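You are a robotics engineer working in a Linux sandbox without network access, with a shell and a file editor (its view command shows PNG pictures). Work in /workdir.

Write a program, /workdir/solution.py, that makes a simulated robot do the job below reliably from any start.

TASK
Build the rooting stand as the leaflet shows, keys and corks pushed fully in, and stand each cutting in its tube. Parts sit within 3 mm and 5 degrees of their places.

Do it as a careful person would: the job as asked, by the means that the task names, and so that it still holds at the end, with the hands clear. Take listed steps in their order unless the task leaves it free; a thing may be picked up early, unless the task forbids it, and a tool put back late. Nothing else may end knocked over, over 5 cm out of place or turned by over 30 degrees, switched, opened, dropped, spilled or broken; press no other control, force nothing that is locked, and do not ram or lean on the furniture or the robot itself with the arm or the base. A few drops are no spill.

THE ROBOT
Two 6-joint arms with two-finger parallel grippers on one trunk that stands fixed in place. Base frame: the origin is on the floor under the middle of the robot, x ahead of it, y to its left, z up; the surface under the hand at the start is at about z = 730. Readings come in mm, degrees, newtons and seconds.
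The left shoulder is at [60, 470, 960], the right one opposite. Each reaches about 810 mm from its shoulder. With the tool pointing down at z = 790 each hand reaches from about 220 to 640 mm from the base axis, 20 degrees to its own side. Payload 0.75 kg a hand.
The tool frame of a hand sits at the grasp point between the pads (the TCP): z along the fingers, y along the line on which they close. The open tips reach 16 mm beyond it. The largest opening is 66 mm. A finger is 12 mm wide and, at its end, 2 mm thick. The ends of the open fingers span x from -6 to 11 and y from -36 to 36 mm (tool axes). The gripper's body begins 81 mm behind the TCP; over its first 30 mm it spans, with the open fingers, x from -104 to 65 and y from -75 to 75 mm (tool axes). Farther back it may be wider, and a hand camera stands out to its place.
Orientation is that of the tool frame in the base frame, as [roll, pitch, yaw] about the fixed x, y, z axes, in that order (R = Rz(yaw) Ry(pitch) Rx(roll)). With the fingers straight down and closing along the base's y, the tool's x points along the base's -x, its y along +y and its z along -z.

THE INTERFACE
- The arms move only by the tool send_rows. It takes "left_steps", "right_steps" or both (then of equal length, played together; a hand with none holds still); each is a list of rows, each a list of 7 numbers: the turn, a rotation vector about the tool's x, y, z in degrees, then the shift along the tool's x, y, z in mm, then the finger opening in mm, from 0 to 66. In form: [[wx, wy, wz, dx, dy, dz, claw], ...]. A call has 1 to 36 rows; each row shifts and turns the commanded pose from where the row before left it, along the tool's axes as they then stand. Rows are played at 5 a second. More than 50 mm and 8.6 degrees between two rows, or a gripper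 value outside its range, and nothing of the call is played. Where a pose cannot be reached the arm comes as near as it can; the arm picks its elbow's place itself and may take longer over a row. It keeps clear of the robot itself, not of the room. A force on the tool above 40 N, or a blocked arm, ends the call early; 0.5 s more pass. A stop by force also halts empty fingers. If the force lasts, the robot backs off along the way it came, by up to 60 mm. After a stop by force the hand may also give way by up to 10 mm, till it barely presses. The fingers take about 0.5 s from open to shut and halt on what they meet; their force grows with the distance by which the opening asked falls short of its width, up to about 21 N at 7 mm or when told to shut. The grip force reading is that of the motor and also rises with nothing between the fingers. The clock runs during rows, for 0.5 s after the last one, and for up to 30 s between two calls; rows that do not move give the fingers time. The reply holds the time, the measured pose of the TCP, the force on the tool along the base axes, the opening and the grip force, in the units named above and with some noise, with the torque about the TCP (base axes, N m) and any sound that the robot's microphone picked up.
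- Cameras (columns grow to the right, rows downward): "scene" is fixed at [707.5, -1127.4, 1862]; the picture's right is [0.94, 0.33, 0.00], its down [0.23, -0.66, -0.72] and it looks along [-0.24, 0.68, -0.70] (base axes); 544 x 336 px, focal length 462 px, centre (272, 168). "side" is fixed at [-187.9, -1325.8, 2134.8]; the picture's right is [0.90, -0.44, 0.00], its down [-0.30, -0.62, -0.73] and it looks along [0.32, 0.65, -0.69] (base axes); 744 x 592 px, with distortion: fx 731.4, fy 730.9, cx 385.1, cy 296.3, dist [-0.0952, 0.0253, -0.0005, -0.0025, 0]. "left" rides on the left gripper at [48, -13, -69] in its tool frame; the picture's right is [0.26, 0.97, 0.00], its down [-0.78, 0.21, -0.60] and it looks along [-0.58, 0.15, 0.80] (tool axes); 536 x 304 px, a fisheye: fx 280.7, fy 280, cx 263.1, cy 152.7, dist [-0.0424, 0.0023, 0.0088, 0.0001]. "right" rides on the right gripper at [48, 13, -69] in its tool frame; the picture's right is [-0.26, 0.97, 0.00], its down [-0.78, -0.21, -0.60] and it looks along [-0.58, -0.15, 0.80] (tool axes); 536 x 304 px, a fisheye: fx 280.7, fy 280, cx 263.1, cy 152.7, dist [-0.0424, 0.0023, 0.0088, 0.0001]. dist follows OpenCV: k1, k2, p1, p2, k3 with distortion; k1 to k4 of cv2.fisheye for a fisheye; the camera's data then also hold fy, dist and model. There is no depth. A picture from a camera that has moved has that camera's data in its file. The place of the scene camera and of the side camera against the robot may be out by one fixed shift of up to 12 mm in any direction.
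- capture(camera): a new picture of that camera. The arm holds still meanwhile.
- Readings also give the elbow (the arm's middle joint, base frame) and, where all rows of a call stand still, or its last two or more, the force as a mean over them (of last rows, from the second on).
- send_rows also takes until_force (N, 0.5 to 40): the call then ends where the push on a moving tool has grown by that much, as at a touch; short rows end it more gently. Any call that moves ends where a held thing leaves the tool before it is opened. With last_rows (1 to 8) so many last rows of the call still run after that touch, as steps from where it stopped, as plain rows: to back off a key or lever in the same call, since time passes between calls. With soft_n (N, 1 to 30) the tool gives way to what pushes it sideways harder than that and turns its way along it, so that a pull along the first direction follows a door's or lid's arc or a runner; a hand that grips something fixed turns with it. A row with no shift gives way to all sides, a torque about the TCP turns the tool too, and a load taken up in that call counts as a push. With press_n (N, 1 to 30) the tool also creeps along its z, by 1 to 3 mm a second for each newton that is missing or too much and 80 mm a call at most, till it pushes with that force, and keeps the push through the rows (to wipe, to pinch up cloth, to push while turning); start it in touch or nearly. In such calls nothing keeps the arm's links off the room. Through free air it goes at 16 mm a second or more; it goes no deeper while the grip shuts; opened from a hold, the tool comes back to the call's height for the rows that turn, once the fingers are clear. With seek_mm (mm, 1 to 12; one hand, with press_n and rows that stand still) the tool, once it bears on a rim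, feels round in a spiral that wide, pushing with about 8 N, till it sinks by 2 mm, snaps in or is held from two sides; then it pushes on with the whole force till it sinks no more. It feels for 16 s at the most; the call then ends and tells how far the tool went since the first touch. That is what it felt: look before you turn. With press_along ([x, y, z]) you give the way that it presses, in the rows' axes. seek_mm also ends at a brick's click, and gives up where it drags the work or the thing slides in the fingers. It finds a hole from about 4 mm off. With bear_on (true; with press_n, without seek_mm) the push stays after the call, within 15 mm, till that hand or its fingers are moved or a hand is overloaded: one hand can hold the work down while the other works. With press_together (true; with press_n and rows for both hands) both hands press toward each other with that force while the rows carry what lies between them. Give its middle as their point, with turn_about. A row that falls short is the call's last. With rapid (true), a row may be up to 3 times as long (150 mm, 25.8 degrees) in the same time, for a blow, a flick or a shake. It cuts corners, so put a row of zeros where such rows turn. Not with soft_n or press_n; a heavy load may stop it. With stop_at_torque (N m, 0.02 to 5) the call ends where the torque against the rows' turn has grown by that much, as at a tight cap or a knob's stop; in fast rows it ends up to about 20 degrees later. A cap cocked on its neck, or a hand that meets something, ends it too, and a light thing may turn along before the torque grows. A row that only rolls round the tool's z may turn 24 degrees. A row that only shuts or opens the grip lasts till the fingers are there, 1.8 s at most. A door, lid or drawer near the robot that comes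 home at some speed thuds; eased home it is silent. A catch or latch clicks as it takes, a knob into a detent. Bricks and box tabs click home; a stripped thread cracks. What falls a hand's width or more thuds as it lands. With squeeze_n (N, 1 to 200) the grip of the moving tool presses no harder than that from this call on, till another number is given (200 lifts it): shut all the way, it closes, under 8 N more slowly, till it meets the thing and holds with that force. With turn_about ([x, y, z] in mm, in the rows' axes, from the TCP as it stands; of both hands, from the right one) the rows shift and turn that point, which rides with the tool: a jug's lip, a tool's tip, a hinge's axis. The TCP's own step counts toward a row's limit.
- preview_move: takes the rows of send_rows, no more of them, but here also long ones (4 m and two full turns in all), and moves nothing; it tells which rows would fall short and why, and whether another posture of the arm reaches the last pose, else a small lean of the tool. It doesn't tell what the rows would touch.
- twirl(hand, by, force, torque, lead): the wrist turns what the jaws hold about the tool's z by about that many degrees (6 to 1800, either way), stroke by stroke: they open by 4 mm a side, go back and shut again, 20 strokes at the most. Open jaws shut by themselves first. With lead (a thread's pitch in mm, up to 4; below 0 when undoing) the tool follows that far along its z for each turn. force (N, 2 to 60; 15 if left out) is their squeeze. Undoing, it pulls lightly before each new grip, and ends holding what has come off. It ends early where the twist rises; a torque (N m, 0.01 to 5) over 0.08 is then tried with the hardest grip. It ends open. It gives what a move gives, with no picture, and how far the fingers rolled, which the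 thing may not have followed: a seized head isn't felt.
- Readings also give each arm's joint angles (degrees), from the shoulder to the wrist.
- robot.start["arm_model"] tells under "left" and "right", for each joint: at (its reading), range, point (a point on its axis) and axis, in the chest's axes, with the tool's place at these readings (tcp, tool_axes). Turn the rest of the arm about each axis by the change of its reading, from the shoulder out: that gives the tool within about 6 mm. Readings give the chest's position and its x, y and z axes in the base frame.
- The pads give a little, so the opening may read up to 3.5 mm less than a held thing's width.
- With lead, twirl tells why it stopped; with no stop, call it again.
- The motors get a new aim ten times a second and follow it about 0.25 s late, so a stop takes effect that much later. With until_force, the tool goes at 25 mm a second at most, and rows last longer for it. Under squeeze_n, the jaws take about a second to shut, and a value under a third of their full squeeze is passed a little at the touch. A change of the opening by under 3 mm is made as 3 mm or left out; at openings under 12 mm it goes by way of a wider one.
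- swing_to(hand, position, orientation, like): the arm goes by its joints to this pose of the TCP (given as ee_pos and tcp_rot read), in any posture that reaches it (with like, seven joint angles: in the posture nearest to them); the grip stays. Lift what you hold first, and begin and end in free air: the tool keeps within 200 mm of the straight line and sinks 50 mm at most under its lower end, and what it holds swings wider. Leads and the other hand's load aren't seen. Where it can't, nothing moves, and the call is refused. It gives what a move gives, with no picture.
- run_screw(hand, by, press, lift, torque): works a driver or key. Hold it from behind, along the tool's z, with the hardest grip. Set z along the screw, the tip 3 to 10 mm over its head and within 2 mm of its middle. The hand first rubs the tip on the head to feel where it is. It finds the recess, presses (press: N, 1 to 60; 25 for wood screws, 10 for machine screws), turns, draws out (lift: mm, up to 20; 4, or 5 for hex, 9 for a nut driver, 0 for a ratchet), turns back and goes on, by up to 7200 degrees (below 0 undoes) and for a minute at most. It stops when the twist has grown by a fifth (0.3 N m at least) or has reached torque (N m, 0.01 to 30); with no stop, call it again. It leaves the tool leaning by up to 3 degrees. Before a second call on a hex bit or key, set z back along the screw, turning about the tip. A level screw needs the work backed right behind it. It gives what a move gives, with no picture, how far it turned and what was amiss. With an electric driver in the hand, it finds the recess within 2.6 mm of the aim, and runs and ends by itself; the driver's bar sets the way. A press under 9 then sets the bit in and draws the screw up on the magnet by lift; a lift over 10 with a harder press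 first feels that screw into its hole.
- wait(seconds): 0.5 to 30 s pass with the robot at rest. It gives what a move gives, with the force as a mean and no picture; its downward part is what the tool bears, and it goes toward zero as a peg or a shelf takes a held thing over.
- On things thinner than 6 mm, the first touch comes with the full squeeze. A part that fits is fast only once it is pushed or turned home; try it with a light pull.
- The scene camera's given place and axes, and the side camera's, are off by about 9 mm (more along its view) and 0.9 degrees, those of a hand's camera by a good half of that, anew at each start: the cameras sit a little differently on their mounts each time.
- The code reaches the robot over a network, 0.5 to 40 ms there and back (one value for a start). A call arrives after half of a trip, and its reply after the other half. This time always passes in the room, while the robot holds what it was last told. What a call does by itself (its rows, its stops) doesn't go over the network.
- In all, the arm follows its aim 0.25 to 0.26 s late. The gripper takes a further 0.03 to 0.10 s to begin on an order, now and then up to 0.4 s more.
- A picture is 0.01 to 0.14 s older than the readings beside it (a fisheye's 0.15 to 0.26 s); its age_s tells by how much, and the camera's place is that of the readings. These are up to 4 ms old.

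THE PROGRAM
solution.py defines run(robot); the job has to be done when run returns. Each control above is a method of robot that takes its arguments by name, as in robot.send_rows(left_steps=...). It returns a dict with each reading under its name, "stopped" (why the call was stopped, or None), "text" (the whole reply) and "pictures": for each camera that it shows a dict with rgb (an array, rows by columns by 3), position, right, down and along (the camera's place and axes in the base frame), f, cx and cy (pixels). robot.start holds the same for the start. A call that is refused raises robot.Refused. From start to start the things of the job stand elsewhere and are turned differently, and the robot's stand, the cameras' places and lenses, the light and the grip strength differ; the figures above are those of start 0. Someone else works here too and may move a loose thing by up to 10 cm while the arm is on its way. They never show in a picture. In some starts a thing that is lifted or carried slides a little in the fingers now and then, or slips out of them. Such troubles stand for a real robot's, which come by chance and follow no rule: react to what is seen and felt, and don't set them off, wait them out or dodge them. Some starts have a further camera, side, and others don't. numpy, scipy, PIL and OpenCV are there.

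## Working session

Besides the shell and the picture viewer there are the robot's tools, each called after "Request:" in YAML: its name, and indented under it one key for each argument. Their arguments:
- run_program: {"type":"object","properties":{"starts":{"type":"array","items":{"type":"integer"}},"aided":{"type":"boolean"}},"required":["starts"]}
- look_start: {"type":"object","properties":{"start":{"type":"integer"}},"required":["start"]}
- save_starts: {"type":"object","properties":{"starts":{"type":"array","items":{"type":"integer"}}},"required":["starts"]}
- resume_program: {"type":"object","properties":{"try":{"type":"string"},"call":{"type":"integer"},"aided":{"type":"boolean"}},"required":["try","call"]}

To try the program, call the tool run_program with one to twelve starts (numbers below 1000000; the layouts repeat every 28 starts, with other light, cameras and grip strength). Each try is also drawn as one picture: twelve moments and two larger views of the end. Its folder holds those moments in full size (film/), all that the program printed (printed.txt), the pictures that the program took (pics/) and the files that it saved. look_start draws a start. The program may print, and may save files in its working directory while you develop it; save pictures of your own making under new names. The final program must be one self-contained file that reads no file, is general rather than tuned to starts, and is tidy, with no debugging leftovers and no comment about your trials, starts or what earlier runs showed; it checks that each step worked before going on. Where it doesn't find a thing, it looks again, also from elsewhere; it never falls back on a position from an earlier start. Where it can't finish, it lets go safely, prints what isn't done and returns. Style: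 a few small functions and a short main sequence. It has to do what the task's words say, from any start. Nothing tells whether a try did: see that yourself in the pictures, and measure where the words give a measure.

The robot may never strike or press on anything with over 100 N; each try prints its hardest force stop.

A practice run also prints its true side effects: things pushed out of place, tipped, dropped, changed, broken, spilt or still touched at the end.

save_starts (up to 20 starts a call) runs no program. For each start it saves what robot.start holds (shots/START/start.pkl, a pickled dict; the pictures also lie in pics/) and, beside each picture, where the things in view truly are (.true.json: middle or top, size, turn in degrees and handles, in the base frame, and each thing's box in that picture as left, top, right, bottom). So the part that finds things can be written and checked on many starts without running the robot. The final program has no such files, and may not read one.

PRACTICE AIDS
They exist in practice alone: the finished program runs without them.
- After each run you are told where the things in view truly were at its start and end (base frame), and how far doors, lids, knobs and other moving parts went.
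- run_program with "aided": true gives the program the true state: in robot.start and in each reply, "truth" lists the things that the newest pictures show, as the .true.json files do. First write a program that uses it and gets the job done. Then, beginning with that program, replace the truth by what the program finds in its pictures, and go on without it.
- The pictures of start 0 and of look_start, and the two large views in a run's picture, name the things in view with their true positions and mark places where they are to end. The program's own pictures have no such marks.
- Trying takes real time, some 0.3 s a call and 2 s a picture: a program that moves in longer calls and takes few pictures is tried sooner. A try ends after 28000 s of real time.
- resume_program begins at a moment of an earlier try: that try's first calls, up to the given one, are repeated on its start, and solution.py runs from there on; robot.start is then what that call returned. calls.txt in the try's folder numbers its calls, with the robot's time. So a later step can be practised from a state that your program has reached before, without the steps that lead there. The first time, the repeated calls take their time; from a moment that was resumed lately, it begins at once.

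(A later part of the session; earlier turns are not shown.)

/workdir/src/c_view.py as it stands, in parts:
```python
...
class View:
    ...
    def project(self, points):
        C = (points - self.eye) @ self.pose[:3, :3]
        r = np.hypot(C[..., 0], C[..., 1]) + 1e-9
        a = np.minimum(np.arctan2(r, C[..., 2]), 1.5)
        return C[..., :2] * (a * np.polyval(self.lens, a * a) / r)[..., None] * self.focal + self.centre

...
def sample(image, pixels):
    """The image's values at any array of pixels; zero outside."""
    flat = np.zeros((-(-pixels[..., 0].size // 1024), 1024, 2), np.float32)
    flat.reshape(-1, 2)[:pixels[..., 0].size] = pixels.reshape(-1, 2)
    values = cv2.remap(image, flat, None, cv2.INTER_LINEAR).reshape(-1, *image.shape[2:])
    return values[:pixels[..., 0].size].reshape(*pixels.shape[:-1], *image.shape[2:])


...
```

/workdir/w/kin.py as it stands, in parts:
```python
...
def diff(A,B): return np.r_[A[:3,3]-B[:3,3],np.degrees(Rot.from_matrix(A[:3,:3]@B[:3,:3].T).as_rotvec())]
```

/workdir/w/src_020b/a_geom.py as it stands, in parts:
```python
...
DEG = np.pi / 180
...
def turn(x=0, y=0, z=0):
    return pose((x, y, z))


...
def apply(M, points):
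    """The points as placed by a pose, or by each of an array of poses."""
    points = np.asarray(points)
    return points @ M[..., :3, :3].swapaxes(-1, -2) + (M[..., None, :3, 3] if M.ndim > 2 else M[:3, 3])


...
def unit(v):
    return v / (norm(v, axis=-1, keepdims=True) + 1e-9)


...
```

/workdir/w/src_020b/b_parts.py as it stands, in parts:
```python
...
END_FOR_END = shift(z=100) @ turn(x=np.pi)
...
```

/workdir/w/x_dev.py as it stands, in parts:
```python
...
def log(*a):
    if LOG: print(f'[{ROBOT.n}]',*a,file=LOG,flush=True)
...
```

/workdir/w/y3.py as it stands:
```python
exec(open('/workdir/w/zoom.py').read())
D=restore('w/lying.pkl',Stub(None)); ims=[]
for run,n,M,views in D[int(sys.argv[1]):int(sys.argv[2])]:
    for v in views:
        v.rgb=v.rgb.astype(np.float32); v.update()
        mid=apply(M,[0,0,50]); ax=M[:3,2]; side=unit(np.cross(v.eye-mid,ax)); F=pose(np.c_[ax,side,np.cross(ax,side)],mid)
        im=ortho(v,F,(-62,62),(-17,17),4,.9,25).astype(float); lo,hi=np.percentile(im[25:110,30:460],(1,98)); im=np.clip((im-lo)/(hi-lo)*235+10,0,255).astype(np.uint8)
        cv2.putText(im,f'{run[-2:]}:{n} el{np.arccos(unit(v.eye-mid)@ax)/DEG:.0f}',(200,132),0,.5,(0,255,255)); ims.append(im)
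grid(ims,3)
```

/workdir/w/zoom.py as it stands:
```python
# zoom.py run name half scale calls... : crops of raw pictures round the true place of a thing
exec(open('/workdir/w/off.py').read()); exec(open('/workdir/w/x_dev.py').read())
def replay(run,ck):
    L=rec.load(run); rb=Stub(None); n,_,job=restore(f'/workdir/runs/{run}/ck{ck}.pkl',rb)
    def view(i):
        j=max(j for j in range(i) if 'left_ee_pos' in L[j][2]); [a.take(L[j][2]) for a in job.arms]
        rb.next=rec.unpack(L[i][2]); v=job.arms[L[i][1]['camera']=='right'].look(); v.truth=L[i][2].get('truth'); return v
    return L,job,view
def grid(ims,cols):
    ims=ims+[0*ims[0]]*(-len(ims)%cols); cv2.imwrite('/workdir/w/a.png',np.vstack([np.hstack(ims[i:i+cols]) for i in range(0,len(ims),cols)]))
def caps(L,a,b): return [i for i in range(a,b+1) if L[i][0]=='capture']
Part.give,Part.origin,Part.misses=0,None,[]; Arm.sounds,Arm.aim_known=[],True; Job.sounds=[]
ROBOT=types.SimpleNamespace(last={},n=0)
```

```bash
cd /workdir; cat > w/y6.py <<'E'
__name__='x'; exec(open('/workdir/w/y4.py').read())
def closedness(view,end,base,top,lo,hi,mode):
    eye=apply(inv(end),view.eye); y,z=np.meshgrid(np.linspace(-7,7,9),np.arange(lo,hi,.5))
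    points=np.dstack([np.sign(eye[2])*np.sqrt(144-y*y),y,z]); pixels=view.project(apply(end@turn(z=np.arctan2(eye[1],eye[0])),points))
    steps=np.median(np.diff(np.log(sample(view.rgb,pixels).mean(2)+10),axis=0),1)
    line=abs(steps).sum()-abs(steps.sum())
    w=np.interp(unit(eye)[2],(-.5,-.25,.3,.6),(0,1,1,0))*sample(view.free,pixels).min()
    return w*(np.clip(line-base,-top,top) if mode==0 else np.clip(np.log((line+.02)/(base+.02)),-1.2,1.2)/8)
for lo,hi in((-3,6),(-4,7),(-3,5),(-4,5)):
  for base,top,mode in((.08,.15,0),(.1,.12,0),(.07,0,1),(.09,0,1)):
    r=np.array([(2*l-1)*sum(closedness(v,M,base,top,lo,hi,mode)-closedness(v,M@END_FOR_END,base,top,lo,hi,mode) for v in vs) for (run,n,M,vs),l in zip(D,lab) if l>=0])
    print(lo,hi,base,mode,' '.join(f'{x:.2f}' for x in np.sort(r)),f'{r.mean()/r.std():.2f}')
E
python3 w/y6.py | sed 's/0\././g'
```

```text
-3 6 .08 0 -.17 .02 .05 .07 .07 .08 .09 .12 .15 .16 .16 .16 .17 .20 .21 .24 .25 .26 .28 .30 .32 .32 .38 .45 1.39
-3 6 .1 0 -.21 .03 .04 .06 .07 .07 .08 .09 .11 .14 .14 .15 .17 .19 .21 .21 .22 .22 .25 .25 .27 .28 .32 .36 1.32
-3 6 .07 1 -.34 -.01 .01 .06 .10 .11 .12 .14 .14 .14 .16 .18 .21 .22 .26 .27 .28 .29 .31 .31 .31 .31 .37 .45 1.17
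-3 6 .09 1 -.33 -.02 .04 .07 .07 .08 .11 .12 .12 .14 .14 .14 .22 .23 .26 .27 .28 .29 .30 .30 .31 .33 .37 .45 1.14
-4 7 .08 0 -.17 .02 .05 .08 .10 .11 .13 .15 .16 .17 .19 .19 .20 .20 .22 .24 .25 .26 .28 .30 .32 .32 .38 .44 1.53
-4 7 .1 0 -.21 .04 .05 .06 .06 .10 .10 .12 .14 .14 .18 .18 .19 .20 .21 .21 .21 .23 .24 .25 .27 .28 .32 .36 1.43
-4 7 .07 1 -.35 .01 .02 .05 .09 .12 .12 .12 .15 .17 .20 .21 .23 .24 .26 .26 .28 .29 .30 .31 .33 .33 .37 .44 1.21
-4 7 .09 1 -.34 -.01 .04 .06 .09 .09 .11 .12 .13 .15 .19 .19 .21 .25 .26 .27 .28 .30 .31 .31 .32 .34 .37 .44 1.18
-3 5 .08 0 -.17 -.01 .00 .03 .04 .08 .09 .09 .15 .16 .16 .16 .17 .21 .22 .22 .25 .26 .28 .28 .30 .31 .38 .45 1.25
-3 5 .1 0 -.21 -.01 .01 .01 .05 .06 .06 .08 .11 .12 .14 .16 .18 .20 .20 .21 .21 .22 .24 .25 .26 .28 .32 .36 1.18
-3 5 .07 1 -.34 -.03 -.01 .01 .04 .05 .06 .13 .14 .16 .16 .16 .24 .24 .26 .27 .27 .28 .28 .29 .31 .32 .37 .45 1.04
-3 5 .09 1 -.33 -.03 -.02 .01 .02 .03 .08 .11 .12 .12 .14 .15 .23 .24 .24 .25 .26 .28 .28 .28 .31 .34 .37 .45 1.00
-4 5 .08 0 -.17 -.02 -.02 .04 .06 .09 .09 .11 .15 .16 .17 .18 .18 .20 .20 .23 .25 .26 .28 .28 .30 .31 .38 .44 1.28
-4 5 .1 0 -.21 -.02 -.01 .04 .05 .06 .06 .10 .12 .14 .14 .17 .17 .19 .21 .21 .21 .21 .24 .25 .26 .28 .32 .36 1.20
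-4 5 .07 1 -.35 -.04 -.01 .01 .04 .06 .07 .09 .13 .14 .17 .18 .20 .25 .26 .26 .28 .28 .29 .30 .31 .32 .37 .44 1.03
-4 5 .09 1 -.33 -.05 -.03 -.00 .03 .04 .07 .09 .12 .13 .14 .16 .17 .24 .26 .26 .27 .28 .29 .30 .31 .34 .37 .44 .98
```

```bash
cd /workdir; cat > w/y7.py <<'E'
__name__='x'; exec(open('/workdir/w/y4.py').read())
def ratio(v,E):
    eye=apply(inv(E),v.eye); F=E@turn(z=np.arctan2(eye[1],eye[0])); a,b=np.meshgrid(np.linspace(-6,6,7),np.linspace(-6,6,7))
    sets=[np.dstack([a,b,0*a]),np.dstack([12+0*a,b,8+a*.7]),np.dstack([0*a,np.sign(b-.1)*(19+abs(b)/3),a+4])]
    px=[v.project(apply(F,P)) for P in sets]; ok=min(sample(v.free,p).min() for p in px[:2])
    end,body,out=(np.median(np.log(sample(v.rgb,p)+6).reshape(-1,3),0) for p in px)
    cy=lambda t:.57*(t[2]-t[1])-(t[0]-t[1])
    return ok,np.arcsin(unit(eye)[2])/DEG,(cy(end)-cy(out)),(cy(body)-cy(out)),end[1]-body[1]
for (run,n,M,vs),l in zip(D,lab):
    if l<0: continue
    e=[[f'({el:.0f} {a:.3f}/{b:.3f} {g:.2f})' for ok,el,a,b,g in (ratio(v,E) for v in vs) if ok and el>17] for E in(M,M@END_FOR_END)]
    print(run[-2:],n,'closed',*e[1-l],'   mouth',*e[l])
E
python3 w/y7.py | sed 's/0\././g'; sed -i 's/(-62,62),(-17,17),4,.9,25/(-62,62),(-17,17),5,.9,25/' w/y3.py; python3 w/y3.py 5 7
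```

```text
30 485 closed (19 .032/.044 -.12) (21 .040/.048 -.05)    mouth (38 .035/.035 .00)
30 525 closed    mouth (39 .045/.042 -.00) (38 .041/.036 .01)
30 655 closed    mouth (41 .039/.043 -.00) (19 .046/.047 .05) (42 .037/.041 .00)
34 57 closed (43 .027/.013 .04)    mouth (27 .056/.056 .01) (31 .044/.045 .01)
36 656 closed (43 .038/.003 -.00)    mouth (18 .049/.048 -.02) (19 .034/.054 -.04)
41 56 closed (23 .024/.038 -.04) (20 .020/.069 -.15)    mouth (27 .041/.038 .01)
41 678 closed (31 .028/.047 -.01) (31 .076/.071 -.01)    mouth (34 .051/.052 .00)
46 504 closed    mouth (41 .056/.056 -.00) (36 .042/.045 .00)
46 544 closed (43 .026/.026 -.06)    mouth (27 .029/.025 -.01)
51 56 closed (40 .024/.011 .03)    mouth (28 .046/.057 .04)
51 642 closed (37 .071/.064 -.00)    mouth
65 618 closed    mouth (42 .043/.039 .00) (21 .047/.048 .03)
65 653 closed (18 .045/.055 -.02) (42 .036/.014 -.03)    mouth (43 .048/.047 .01)
70 487 closed    mouth (35 .029/.031 .00) (43 .050/.051 -.00)
71 543 closed (46 .011/-.002 -.03) (17 .030/.033 -.00)    mouth (25 .043/.033 .02)
72 56 closed (36 .035/.030 .01)    mouth (34 .043/.050 .00)
72 522 closed (24 .046/.049 -.01) (34 .061/.070 .01)    mouth (32 .027/.026 .00)
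73 56 closed (21 .036/.059 -.00) (29 .063/.070 .00)    mouth (40 .040/.043 .00)
75 56 closed (43 .070/.063 .00) (21 .062/.073 .02)    mouth (18 .050/.068 .06)
75 596 closed (31 .066/.060 .00)    mouth (39 .013/.013 .02)
75 611 closed (19 .033/.050 -.08)    mouth (46 .008/.009 .01) (21 .035/.038 -.07)
75 642 closed    mouth (28 .319/.340 .00) (33 .291/.302 -.01)
83 533 closed (18 .040/.061 -.06)    mouth (42 .043/.034 -.01)
83 565 closed (34 .019/.014 -.00)    mouth (32 .054/.056 .01) (19 .056/.066 .03)
```

View /workdir/w/a.png

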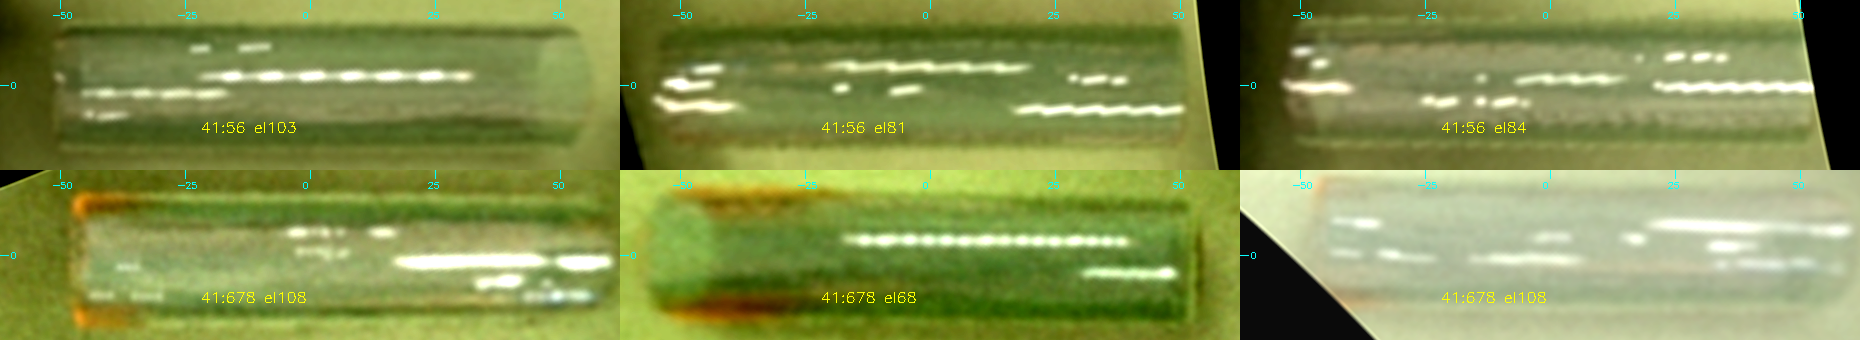

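```bash
cd /workdir; cat > w/y6.py <<'E'
__name__='x'; exec(open('/workdir/w/y4.py').read())
def raw(view,end,mode,lo=-4,hi=7):
    eye=apply(inv(end),view.eye); y,z=np.meshgrid(np.linspace(-7,7,9),np.arange(lo,hi,.5))
    points=np.dstack([np.sign(eye[2])*np.sqrt(144-y*y),y,z]); pixels=view.project(apply(end@turn(z=np.arctan2(eye[1],eye[0])),points))
    im=np.log(sample(view.rgb,pixels)+10)
    steps=np.median(np.diff(im,axis=0),1)
    if mode&1: steps=steps.mean(1,keepdims=True)
    if mode&2: steps=steps-np.median(steps,0)
    line=(abs(steps).sum(0)-abs(steps.sum(0))).mean()
    if mode&4: line=np.minimum(np.maximum(np.convolve(steps.mean(1),np.ones(3)),0).max(),np.maximum(-np.convolve(steps.mean(1),np.ones(3)),0).max())*3
    return line,np.interp(unit(eye)[2],(-.5,-.25,.3,.6),(0,1,1,0))*sample(view.free,pixels).min()
for mode in(0,1,2,3,5,7):
    R=[[[raw(v,E,mode) for v in vs] for E in((M,M@END_FOR_END) if l else(M@END_FOR_END,M))] for (run,n,M,vs),l in zip(D,lab) if l>=0]; R=np.array(R)
    print(mode,'closed',np.percentile(R[:,0,:,0][R[:,0,:,1]>.7],(5,15,25,50)).round(2)*100,'mouth',np.percentile(R[:,1,:,0][R[:,1,:,1]>.7],(25,50,75,90,100)).round(2)*100)
    for base in(.07,.1,.13):
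        e=(np.clip(R[...,0]-base,-.15,.15)*R[...,1]).sum(2); r=e[:,0]-e[:,1]; print('  ',base,' '.join(f'{x:.2f}' for x in np.sort(r)),f'{r.mean()/r.std():.2f}')
E
python3 w/y6.py | sed 's/0\././g'
```

```text
0 closed [ 3. 15. 21. 29.] mouth [ 3.  7.  8. 15. 3.]
   .07 -.14 .02 .04 .10 .11 .11 .14 .15 .15 .16 .18 .18 .19 .19 .22 .22 .23 .26 .29 .30 .30 .32 .37 .44 1.57
   .1 -.20 .05 .08 .08 .10 .11 .13 .16 .16 .18 .18 .18 .20 .21 .22 .25 .26 .27 .27 .30 .32 .33 .37 .44 1.52
   .13 -.26 .04 .08 .08 .09 .10 .11 .16 .16 .16 .19 .20 .20 .21 .23 .26 .26 .26 .31 .32 .33 .34 .38 .44 1.39
1 closed [ 2. 15. 2. 28.] mouth [ 3.  6.  8. 15. 3.]
   .07 -.15 -.00 .04 .10 .11 .11 .14 .14 .15 .18 .18 .19 .19 .20 .22 .22 .24 .26 .29 .30 .31 .32 .38 .44 1.54
   .1 -.21 .03 .08 .08 .09 .11 .13 .15 .15 .17 .20 .20 .21 .21 .22 .26 .26 .27 .28 .31 .33 .33 .38 .44 1.49
   .13 -.27 .05 .05 .06 .08 .10 .11 .15 .16 .19 .19 .20 .22 .22 .23 .26 .26 .27 .31 .33 .33 .35 .38 .44 1.35
2 closed [15. 19. 22. 3.] mouth [ 6.  7.  9. 22. 37.]
   .07 .00 .01 .03 .06 .11 .14 .16 .16 .16 .16 .17 .17 .18 .21 .22 .26 .27 .30 .31 .31 .32 .36 .44 .44 1.73
   .1 .00 .05 .05 .09 .10 .11 .14 .15 .17 .18 .19 .19 .20 .20 .23 .26 .27 .29 .31 .31 .32 .34 .44 .44 1.83
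   .13 .00 .04 .06 .07 .08 .11 .12 .13 .15 .21 .22 .22 .22 .22 .24 .26 .26 .27 .31 .31 .33 .33 .44 .44 1.81
3 closed [11. 19. 22. 31.] mouth [ 5.  6.  9. 19. 39.]
   .07 .00 .01 .05 .05 .08 .14 .15 .15 .16 .16 .17 .17 .20 .21 .21 .26 .27 .31 .31 .32 .32 .36 .44 .44 1.71
   .1 .00 .01 .04 .07 .08 .12 .13 .14 .19 .19 .20 .20 .20 .22 .23 .26 .27 .31 .32 .32 .34 .34 .44 .45 1.73
   .13 -.04 .01 .02 .07 .09 .11 .13 .14 .15 .21 .22 .23 .24 .24 .26 .26 .27 .31 .32 .33 .34 .34 .44 .45 1.69
5 closed [ 3. 12. 21. 28.] mouth [ 2.  5.  7. 17. 24.]
   .07 -.15 .02 .04 .04 .09 .13 .14 .14 .15 .16 .17 .18 .18 .20 .22 .23 .24 .26 .27 .28 .30 .32 .44 .45 1.46
   .1 -.21 .05 .05 .06 .08 .11 .13 .13 .15 .16 .18 .18 .19 .23 .25 .25 .26 .27 .29 .29 .30 .30 .44 .46 1.41
   .13 -.27 .03 .05 .07 .08 .09 .11 .13 .14 .16 .17 .20 .22 .23 .25 .25 .26 .29 .29 .30 .30 .34 .44 .46 1.30
7 closed [ 8. 16. 18. 29.] mouth [ 3.  5.  7. 21. 33.]
   .07 .00 .01 .02 .02 .05 .07 .13 .16 .17 .17 .18 .19 .20 .21 .22 .26 .26 .27 .29 .29 .31 .32 .44 .45 1.58
   .1 -.04 .00 .02 .03 .05 .06 .10 .15 .18 .20 .20 .21 .23 .23 .24 .25 .25 .26 .28 .28 .29 .31 .44 .48 1.52
   .13 -.10 -.02 .00 .05 .07 .07 .08 .14 .15 .21 .22 .23 .23 .23 .24 .26 .26 .27 .28 .29 .29 .30 .44 .51 1.41
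```

```bash
cd /workdir; wc -l src/*; cat w/cfg.json; cat src/a_geom.py src/b_parts.py
```

```text
  192 src/a_geom.py
  141 src/b_parts.py
  174 src/c_view.py
  161 src/d_arm.py
  244 src/e_find.py
  259 src/f_plan.py
  498 src/g_job.py
 1669 total
{"dump":1,"drop":{"56":[[18,1]],"63":[[18,3]],"70":[[18,4]],"75":[[18,1]],"80":[[13,3]],"73":[[18,2]]}}
"""Builds the rooting stand: finds the parts with the hand cameras and fits them one by one.

Lengths are in mm and angles in radians; a pose is a 4x4 matrix in the robot's base frame.
"""
import itertools
from collections import namedtuple
from contextlib import suppress

import cv2
import numpy as np
from numpy.linalg import inv, norm
from scipy.spatial import ConvexHull
from scipy.spatial.transform import Rotation

DEG = np.pi / 180
TABLE = 730.0


# ---------------------------------------------------------------- poses

def pose(turn=(0, 0, 0), place=(0, 0, 0)):
    """Pose from a rotation (vector or matrix) and a place."""
    M = np.eye(4)
    M[:3, :3] = turn if np.ndim(turn) == 2 else cv2.Rodrigues(np.array(turn, float))[0]
    M[:3, 3] = place
    return M


def shift(x=0, y=0, z=0):
    return pose(place=(x, y, z))


def turn(x=0, y=0, z=0):
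    return pose((x, y, z))


def spin(axis, angles):
    """Turns about one of the three axes, by one angle or an array of them."""
    M = np.tile(np.eye(4), (*np.shape(angles), 1, 1))
    i, j = (axis + 1) % 3, (axis + 2) % 3
    M[..., i, i] = M[..., j, j] = np.cos(angles)
    M[..., j, i], M[..., i, j] = np.sin(angles), -np.sin(angles)
    return M


def circle(count):
    return spin(2, np.arange(count) * 2 * np.pi / count)


def apply(M, points):
    """The points as placed by a pose, or by each of an array of poses."""
    points = np.asarray(points)
    return points @ M[..., :3, :3].swapaxes(-1, -2) + (M[..., None, :3, 3] if M.ndim > 2 else M[:3, 3])


def rotvec(M):
    return Rotation.from_matrix(M[:3, :3]).as_rotvec()


def glide(start, end, count):
    """So many poses in even steps from the start to the end, with the end."""
    D = inv(start) @ end
    return np.array([start @ pose(rotvec(D) * t, D[:3, 3] * t) for t in np.arange(1, count + 1) / count])


def unit(v):
    return v / (norm(v, axis=-1, keepdims=True) + 1e-9)


def adjoint(M):
    """Takes a small (shift, turn) in the frame M to one about the base origin."""
    R = M[:3, :3]
    A = np.zeros((6, 6))
    A[:3, :3] = A[3:, 3:] = R
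    A[:3, 3:] = np.cross(M[:3, 3], R.T).T
    return A


class Slack:
    """An uncertain small shift and turn in a chain of poses, with its spread in mm and degrees."""

    def __init__(self, mm=0, degrees=0):
        self.x = np.zeros(6)
        self.keep(mm, degrees)

    def keep(self, mm, degrees):
        """Takes the present value as the expected one, with a new spread."""
        self.expected = self.x
        self.spread = np.r_[np.ones(3) * mm, np.ones(3) * degrees * DEG]

    @property
    def pose(self):
        return pose(self.x[3:], self.x[:3])


def follow(chain):
    """The pose at the end of a chain of poses and slacks, and the frame of each slack."""
    M, frames = np.eye(4), {}
    for link in chain:
        if isinstance(link, Slack):
            M = frames[link] = M @ link.pose
        else:
            M = M @ link
    return M, frames


# ---------------------------------------------------------------- shapes

BEVELS = unit(np.array([d for d in itertools.product(range(-2, 3), repeat=3) if 2 in np.abs(d)]))


def box(x0, x1, y0, y1, z0, z1):
    return np.array(list(itertools.product((x0, x1), (y0, y1), (z0, z1))), float)


def squared(*levels):
    """Corners of a piece given by (z, half length, half width) at some heights."""
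    return np.concatenate([box(-a, a, -b, b, z, z)[::2] for z, a, b in levels])


def turned(*levels):
    """Corners of a round piece given by (z, radius) at some heights."""
    a = np.arange(32) * np.pi / 16
    return np.concatenate([np.c_[r * np.cos(a), r * np.sin(a), z + 0 * a] for z, r in levels])


def hull_edges(hull, step):
    """Rows of (point, direction, the normals of both faces) along the edges of a convex piece."""
    rows = []
    for i, k in np.ndindex(hull.neighbors.shape):
        j = hull.neighbors[i, k]
        n1, n2 = hull.equations[i, :3], hull.equations[j, :3]
        if i < j and n1 @ n2 < .9995:
            a, b = hull.points[np.delete(hull.simplices[i], k)]
            n = max(1, round(norm(b - a) / step))
            along = a + (np.arange(n)[:, None] + .5) / n * (b - a)
            rows.append(np.c_[along, np.tile(np.r_[unit(np.cross(n1, n2)), n1, n2], (n, 1))])
    return np.concatenate(rows)


class Solid:
    """Convex pieces less convex holes, with points along the edges that a camera may see."""

    def __init__(self, pieces, holes=(), step=2.5):
        hulls = [ConvexHull(p) for p in (*pieces, *holes)]
        planes = [np.unique(h.equations.round(5), axis=0) for h in hulls]
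        self.pieces, self.holes = planes[:len(pieces)], planes[len(pieces):]
        self.bevelled = [np.r_[p, np.c_[BEVELS, -(corners @ BEVELS.T).max(0)]] for p, corners in zip(planes, pieces)]
        self.corners = np.concatenate(pieces)
        self.low, self.high = self.corners.min(0), self.corners.max(0)
        edges = [hull_edges(h, step) for h in hulls]
        self.piece_middle = np.concatenate([h.points.mean(0) + 0 * e[:, :3] for h, e in zip(hulls, edges)])
        self.frames = [e[::4, :3] for e in edges[:len(pieces)]]
        outer = np.concatenate([np.full(len(e), i < len(pieces)) for i, e in enumerate(edges)])
        P, D, N1, N2 = np.split(np.concatenate(edges), 4, 1)
        around = np.arange(16) * np.pi / 8 + .1
        filled = sum(self.distance(P + .3 * (np.cos(a) * N1 + np.sin(a) * np.cross(D, N1))) < 0 for a in around)
        smooth = (N1 * N2).sum(1) > .93
        keep = np.where(smooth, outer & (abs(self.distance(P)) < .05), filled % 8 > 0)
        self.P, self.D, self.N1, self.N2, self.smooth = (a[keep] for a in (P, D, N1, N2, smooth))
        self.piece_middle = self.piece_middle[keep]
        self.jutting = (outer & (filled < 8) | smooth)[keep]

    def distance(self, points, closely=False):
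        """Signed distance of points from the surface; off the corners it is too small, unless reckoned closely."""
        flat = points.reshape(-1, 3).T
        d = np.min([(p[:, :3] @ flat + p[:, 3:]).max(0) for p in (self.bevelled if closely else self.pieces)], 0)
        for p in self.holes:
            d = np.maximum(d, -(p[:, :3] @ flat + p[:, 3:]).max(0))
        return d.reshape(points.shape[:-1])

    def hides(self, points, eye):
        """Which points lie behind this solid, seen from the eye."""
        u = unit(eye - points) + 1e-9
        a, b = (self.low - points) / u, (self.high - points) / u
        near = np.maximum(np.minimum(a, b).max(1), .4)
        far = np.minimum(np.maximum(a, b).min(1), norm(eye - points, axis=1))
        hit = far > near + .3
        if hit.any():
            t = near[hit, None] + (far - near)[hit, None] * np.linspace(.1, .99, 14) ** 1.6
            hit[hit] = self.distance(points[hit, None] + u[hit, None] * t[..., None]).min(1) < -.03
        return hit

    def facing(self, eyes):
        """How far each eye lies in front of the two faces at each edge point."""
        return [eyes @ N.T - (self.P * N).sum(1) for N in (self.N1, self.N2)]

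    def edges(self, eye, rim_only):
        """Points and directions of the edges and rounded outlines that face the eye."""
        a, b = self.facing(eye)
        keep = np.where(self.smooth | rim_only, a * b < 0, ~self.jutting | (a > 0) | (b > 0))
        return self.P[keep], self.D[keep] * np.sign(b[keep, None])


# ---------------------------------------------------------------- parts

SOCKETS = (-52, 0, 52)
MORTISES = (-95, 95)
FINGER = [np.r_[box(-.5, 9.6, -.6, .2, 13, 13), box(-16, 18, 3.4, 20.5, -31.4, -31.4)],
          np.r_[box(-16, 18, 3.4, 20.5, -31.4, -31.4), box(-27, 29, 3.4, 27, -61, -51)]]


def finger_pieces(opening):
    """Corners of both fingertips, then of both fingers' roots, in the tool's frame."""
    return [(piece + [0, opening / 2, 0]) * [1, side, 1] for piece in FINGER for side in (1, -1)]


def plate(width, height, slot, depth):
    sockets = [turned((max(height - 12, 0), 13.4), (height, 13.4)) + [x, 0, 0] for x in SOCKETS]
    slots = [box(x - 6.45, x + 6.45, -slot / 2, slot / 2, height - depth, height) for x in MORTISES]
    return Solid([box(-115, 115, -width / 2, width / 2, 0, height)], sockets + slots)


class Kind:
    """What like parts share. A part's origin is the middle of its foot, as it stands when fitted."""

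    def __init__(self, name, colour, solid, symmetry=1, lies=(), falls=(), bulk=None, hull=None, mark=None, fixture=False):
        self.name, self.colour, self.solid, self.bulk = name, colour, solid, bulk or solid
        self.glass, self.symmetries = colour == "glass", circle(symmetry)
        corners = solid.corners if mark is None else mark
        self.middle, self.extent = (corners.min(0) + corners.max(0)) / 2, np.ptp(corners, axis=0)
        self.size = norm(self.extent)
        self.hull = hull or Solid([corners], step=self.size / 30)
        self.all_rests = np.array([turn(*np.radians(r)) for r in ((0, 0, 0), *lies, *falls)])
        self.rests = self.all_rests[:1 + len(lies)]
        self.headings = spin(2, np.array([-.2, 0, .2])) if fixture else circle(24)
        self.perch = (0, 0) if fixture else (12, 12) if bulk else (0, 14)

    def allow_falls(self):
        """From now on, such parts are also looked for as they may lie after a fall."""
        self.rests, self.perch = self.all_rests, (0, 14)

    def tilts(self, poses):
        """About which axes such a part may be turned: what stands on its foot stands level."""
        free = (poses[..., 2, 2] < .999) | (self is KEY)
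        return np.stack([free, free, free | True], -1)


BASE = Kind("base", "wood", plate(76, 20, 26.7, 15), 2)
WIDE_RAIL = Kind("wide rail", "wood", plate(54, 10, 38.7, 10), 2)
NARROW_RAIL = Kind("narrow rail", "dark wood", plate(44, 10, 26.7, 10), 2)
UPRIGHT = Kind("upright", "wood", Solid(
    [squared((0, 4.5, 11.5), (2, 6, 13), (98.8, 6, 13), (100.8, 4.4, 11.4)), box(-6, 6, -26, 26, 14.4, 36.4),
     box(-6, 6, -19, 19, 30, 69)], [box(-6, 6, -5.55, 5.55, 80, 91.1)]), 2, falls=[(0, 90, 0)])
KEY = Kind("key", "brown", Solid(
    [box(-22.3, -5.8, -6.8, 6.8, 0, 21.8), np.r_[box(-7, 20.8, -5, 5, 0, 9.9), box(22.3, 22.3, -3.5, 3.5, 1.3, 8.5)]]),
    1, [(90, 0, 0), (-90, 0, 0)], [(0, -90, 0), (180, -15, 0)])
TUBE = Kind("tube", "glass", Solid([turned((0, 9), (5, 12.8), (100, 12.8))], [turned((-2000, 9), (100, 11.3))]),
            24, [(0, 55, 0), (0, 89, 0)])
END_FOR_END = shift(z=100) @ turn(x=np.pi)
CORK = Kind("cork", "wood", Solid(
    [turned((0, 8.9), (10.6, 10.8)), turned((10.3, 14.4), (21, 14.4))], [turned((18.6, 4), (21, 6.3))]),
    24, [(0, 62, 0)], [(180, 0, 0)])
STEM = turned((0, 2.8), (142, 2.8))
LEAVES = squared((126, 4, 1), (142, 24, 2), (172, 4, 2))
CROWN = squared((127, 4, 3), (140, 25, 5), (158, 27, 5), (175, 10, 4))
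CUTTINGS = [Kind(f"{c} cutting", c, Solid([STEM]), 2, (), [(90, 0, 0)], Solid([STEM, CROWN]), Solid([STEM, LEAVES]), LEAVES)
            for c in ("green", "purple", "red")]
BARE_STEM = Solid([turned((112, 2.8), (136, 2.8))], step=1.5)
MAT = box(-164, 164, -106, 106, 0, 8)
LEFT_MAT = Kind("mat with the holder", "mat", Solid(
    [box(-164, 164, -107.5, 107.5, 0, 8), box(6, 138, -95, -63, 7, 13)]
    + [box(x - 19.5, x + 19.5, -91.7, -66.3, 12, 27) for x in (28, 116)]), mark=MAT, fixture=True)
RIGHT_MAT = Kind("mat with the racks", "mat", Solid(
    [box(-164.5, 164.5, -104.5, 104.5, 0, 8), box(-119.4, 80.6, 47.4, 91.4, 7, 34), box(-139, 139, -84.5, -48.3, 7, 44.5)],
    [turned((12, 13.4), (34, 13.4)) + [x - 19.4, 69.4, 0] for x in (-68, 0, 68)]), mark=MAT, fixture=True)
TRAY = Kind("tray", "brown", Solid([box(-150, 150, -110, 110, 0, 38)]), fixture=True)
SHEET = pose((0, 30 * DEG, 0), (0, 0, 2))
LEAFLET = Kind("leaflet", "brown", Solid([np.r_[apply(SHEET, box(0, 1, -210, 210, 0, 297)), box(0, 150, -210, 210, 0, 0)]]),
               mark=apply(SHEET, box(0, 1, -190, -11, 17, 77)), fixture=True)
GAP = Kind("gap before the table", "", Solid([box(-140, 0, y, y + 100, -2, -1) for y in range(-500, 600, 100)], step=10))
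CLUTTER = Kind("other things", "", Solid([box(x, x + 110, 140, 300, 0, 60) for x in range(-190, 250, 110)], step=10))

# Where a part may be pinched: the point, the degrees from its y at which the fingers close, and the width there.
PINCHES = {
    BASE: [((x, 25.7, 17), 0, 24.6) for x in SOCKETS] + [((26, 0, 17), 90, 25.2)],
    UPRIGHT: [((0, 0, 58), 0, 38), ((0, 0, 58), 90, 12)],
    WIDE_RAIL: [((0, 0, 7), 0, 54)],
    NARROW_RAIL: [((0, 0, 7), 0, 44)],
    KEY: [((-14, 0, 14), 0, 13.6), ((-14, 0, 19), 90, 16.5)],
    TUBE: [((0, 0, z), 0, 25.6) for z in (89, 55, 10)],
    CORK: [((0, 0, 16.5), 0, 28.6)],
    **{kind: [((0, y, 104), angle, 5.6) for y, angle in ((0, 90), (2.5, 90), (-2.5, 90), (0, 70), (0, 110), (0, 50), (0, 130))]
       for kind in CUTTINGS}}

# How a part may be put down on the way: its turns about x and y on the table, and holes in the racks.
SET_DOWN = {KEY: [(0, 0), (25, 0), (-25, 0), (90, 0), (-90, 0)], TUBE: [(0, 90), (0, 72)],
            CORK: [(0, 0), (0, 62)]}
RACK_HOLES = {TUBE: [(x - 19.4, 69.4, 12) for x in (-68, 0, 68)],
              **{kind: [(x, -66.4, 12) for x in (-98, 0, 98)] for kind in CUTTINGS}}


class Part:
    """A thing that lies loose, or that is carried by an arm or by another part."""

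    def __init__(self, kind, M, holder=None):
        self.kind, self.match, self.likeness = kind, 0, 0
        self.give, self.origin, self.misses = 0, None, []
        self.put(M, holder)

    def put(self, M, holder=None, mm=(4, 4, 2), degrees=(1, 1, 4), pivot=None):
        """Sets the pose, and how far it may be out along and about the pivot's axes."""
        pivot = shift(*apply(M, self.kind.middle)) if pivot is None else pivot
        self.holder, self.slack = holder, Slack(mm, degrees)
        self.links = [inv(holder.pose) @ pivot if holder else pivot, self.slack, inv(pivot) @ M]

    def chain_in(self, view):
        if self.holder is view.arm:
            return view.hand_chain + self.links
        return self.chain

    def pose_in(self, view):
        return follow(self.chain_in(view))[0]

    @property
    def chain(self):
        return (self.holder.chain if self.holder else []) + self.links

    @property
    def pose(self):
        return follow(self.chain)[0]

    @property
    def middle(self):
        return apply(self.pose, self.kind.middle)

    @property
    def seen(self):
        """Whether the pictures of the last fit bear this pose out."""
        return self.match > {TUBE: .645, CORK: .48}.get(self.kind, .57) and self.likeness > .15 + 2.5 * max(.57 - self.match, 0)

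    def covers(self, point):
        return self.kind.hull.distance(apply(inv(self.pose), point)) < 6
```

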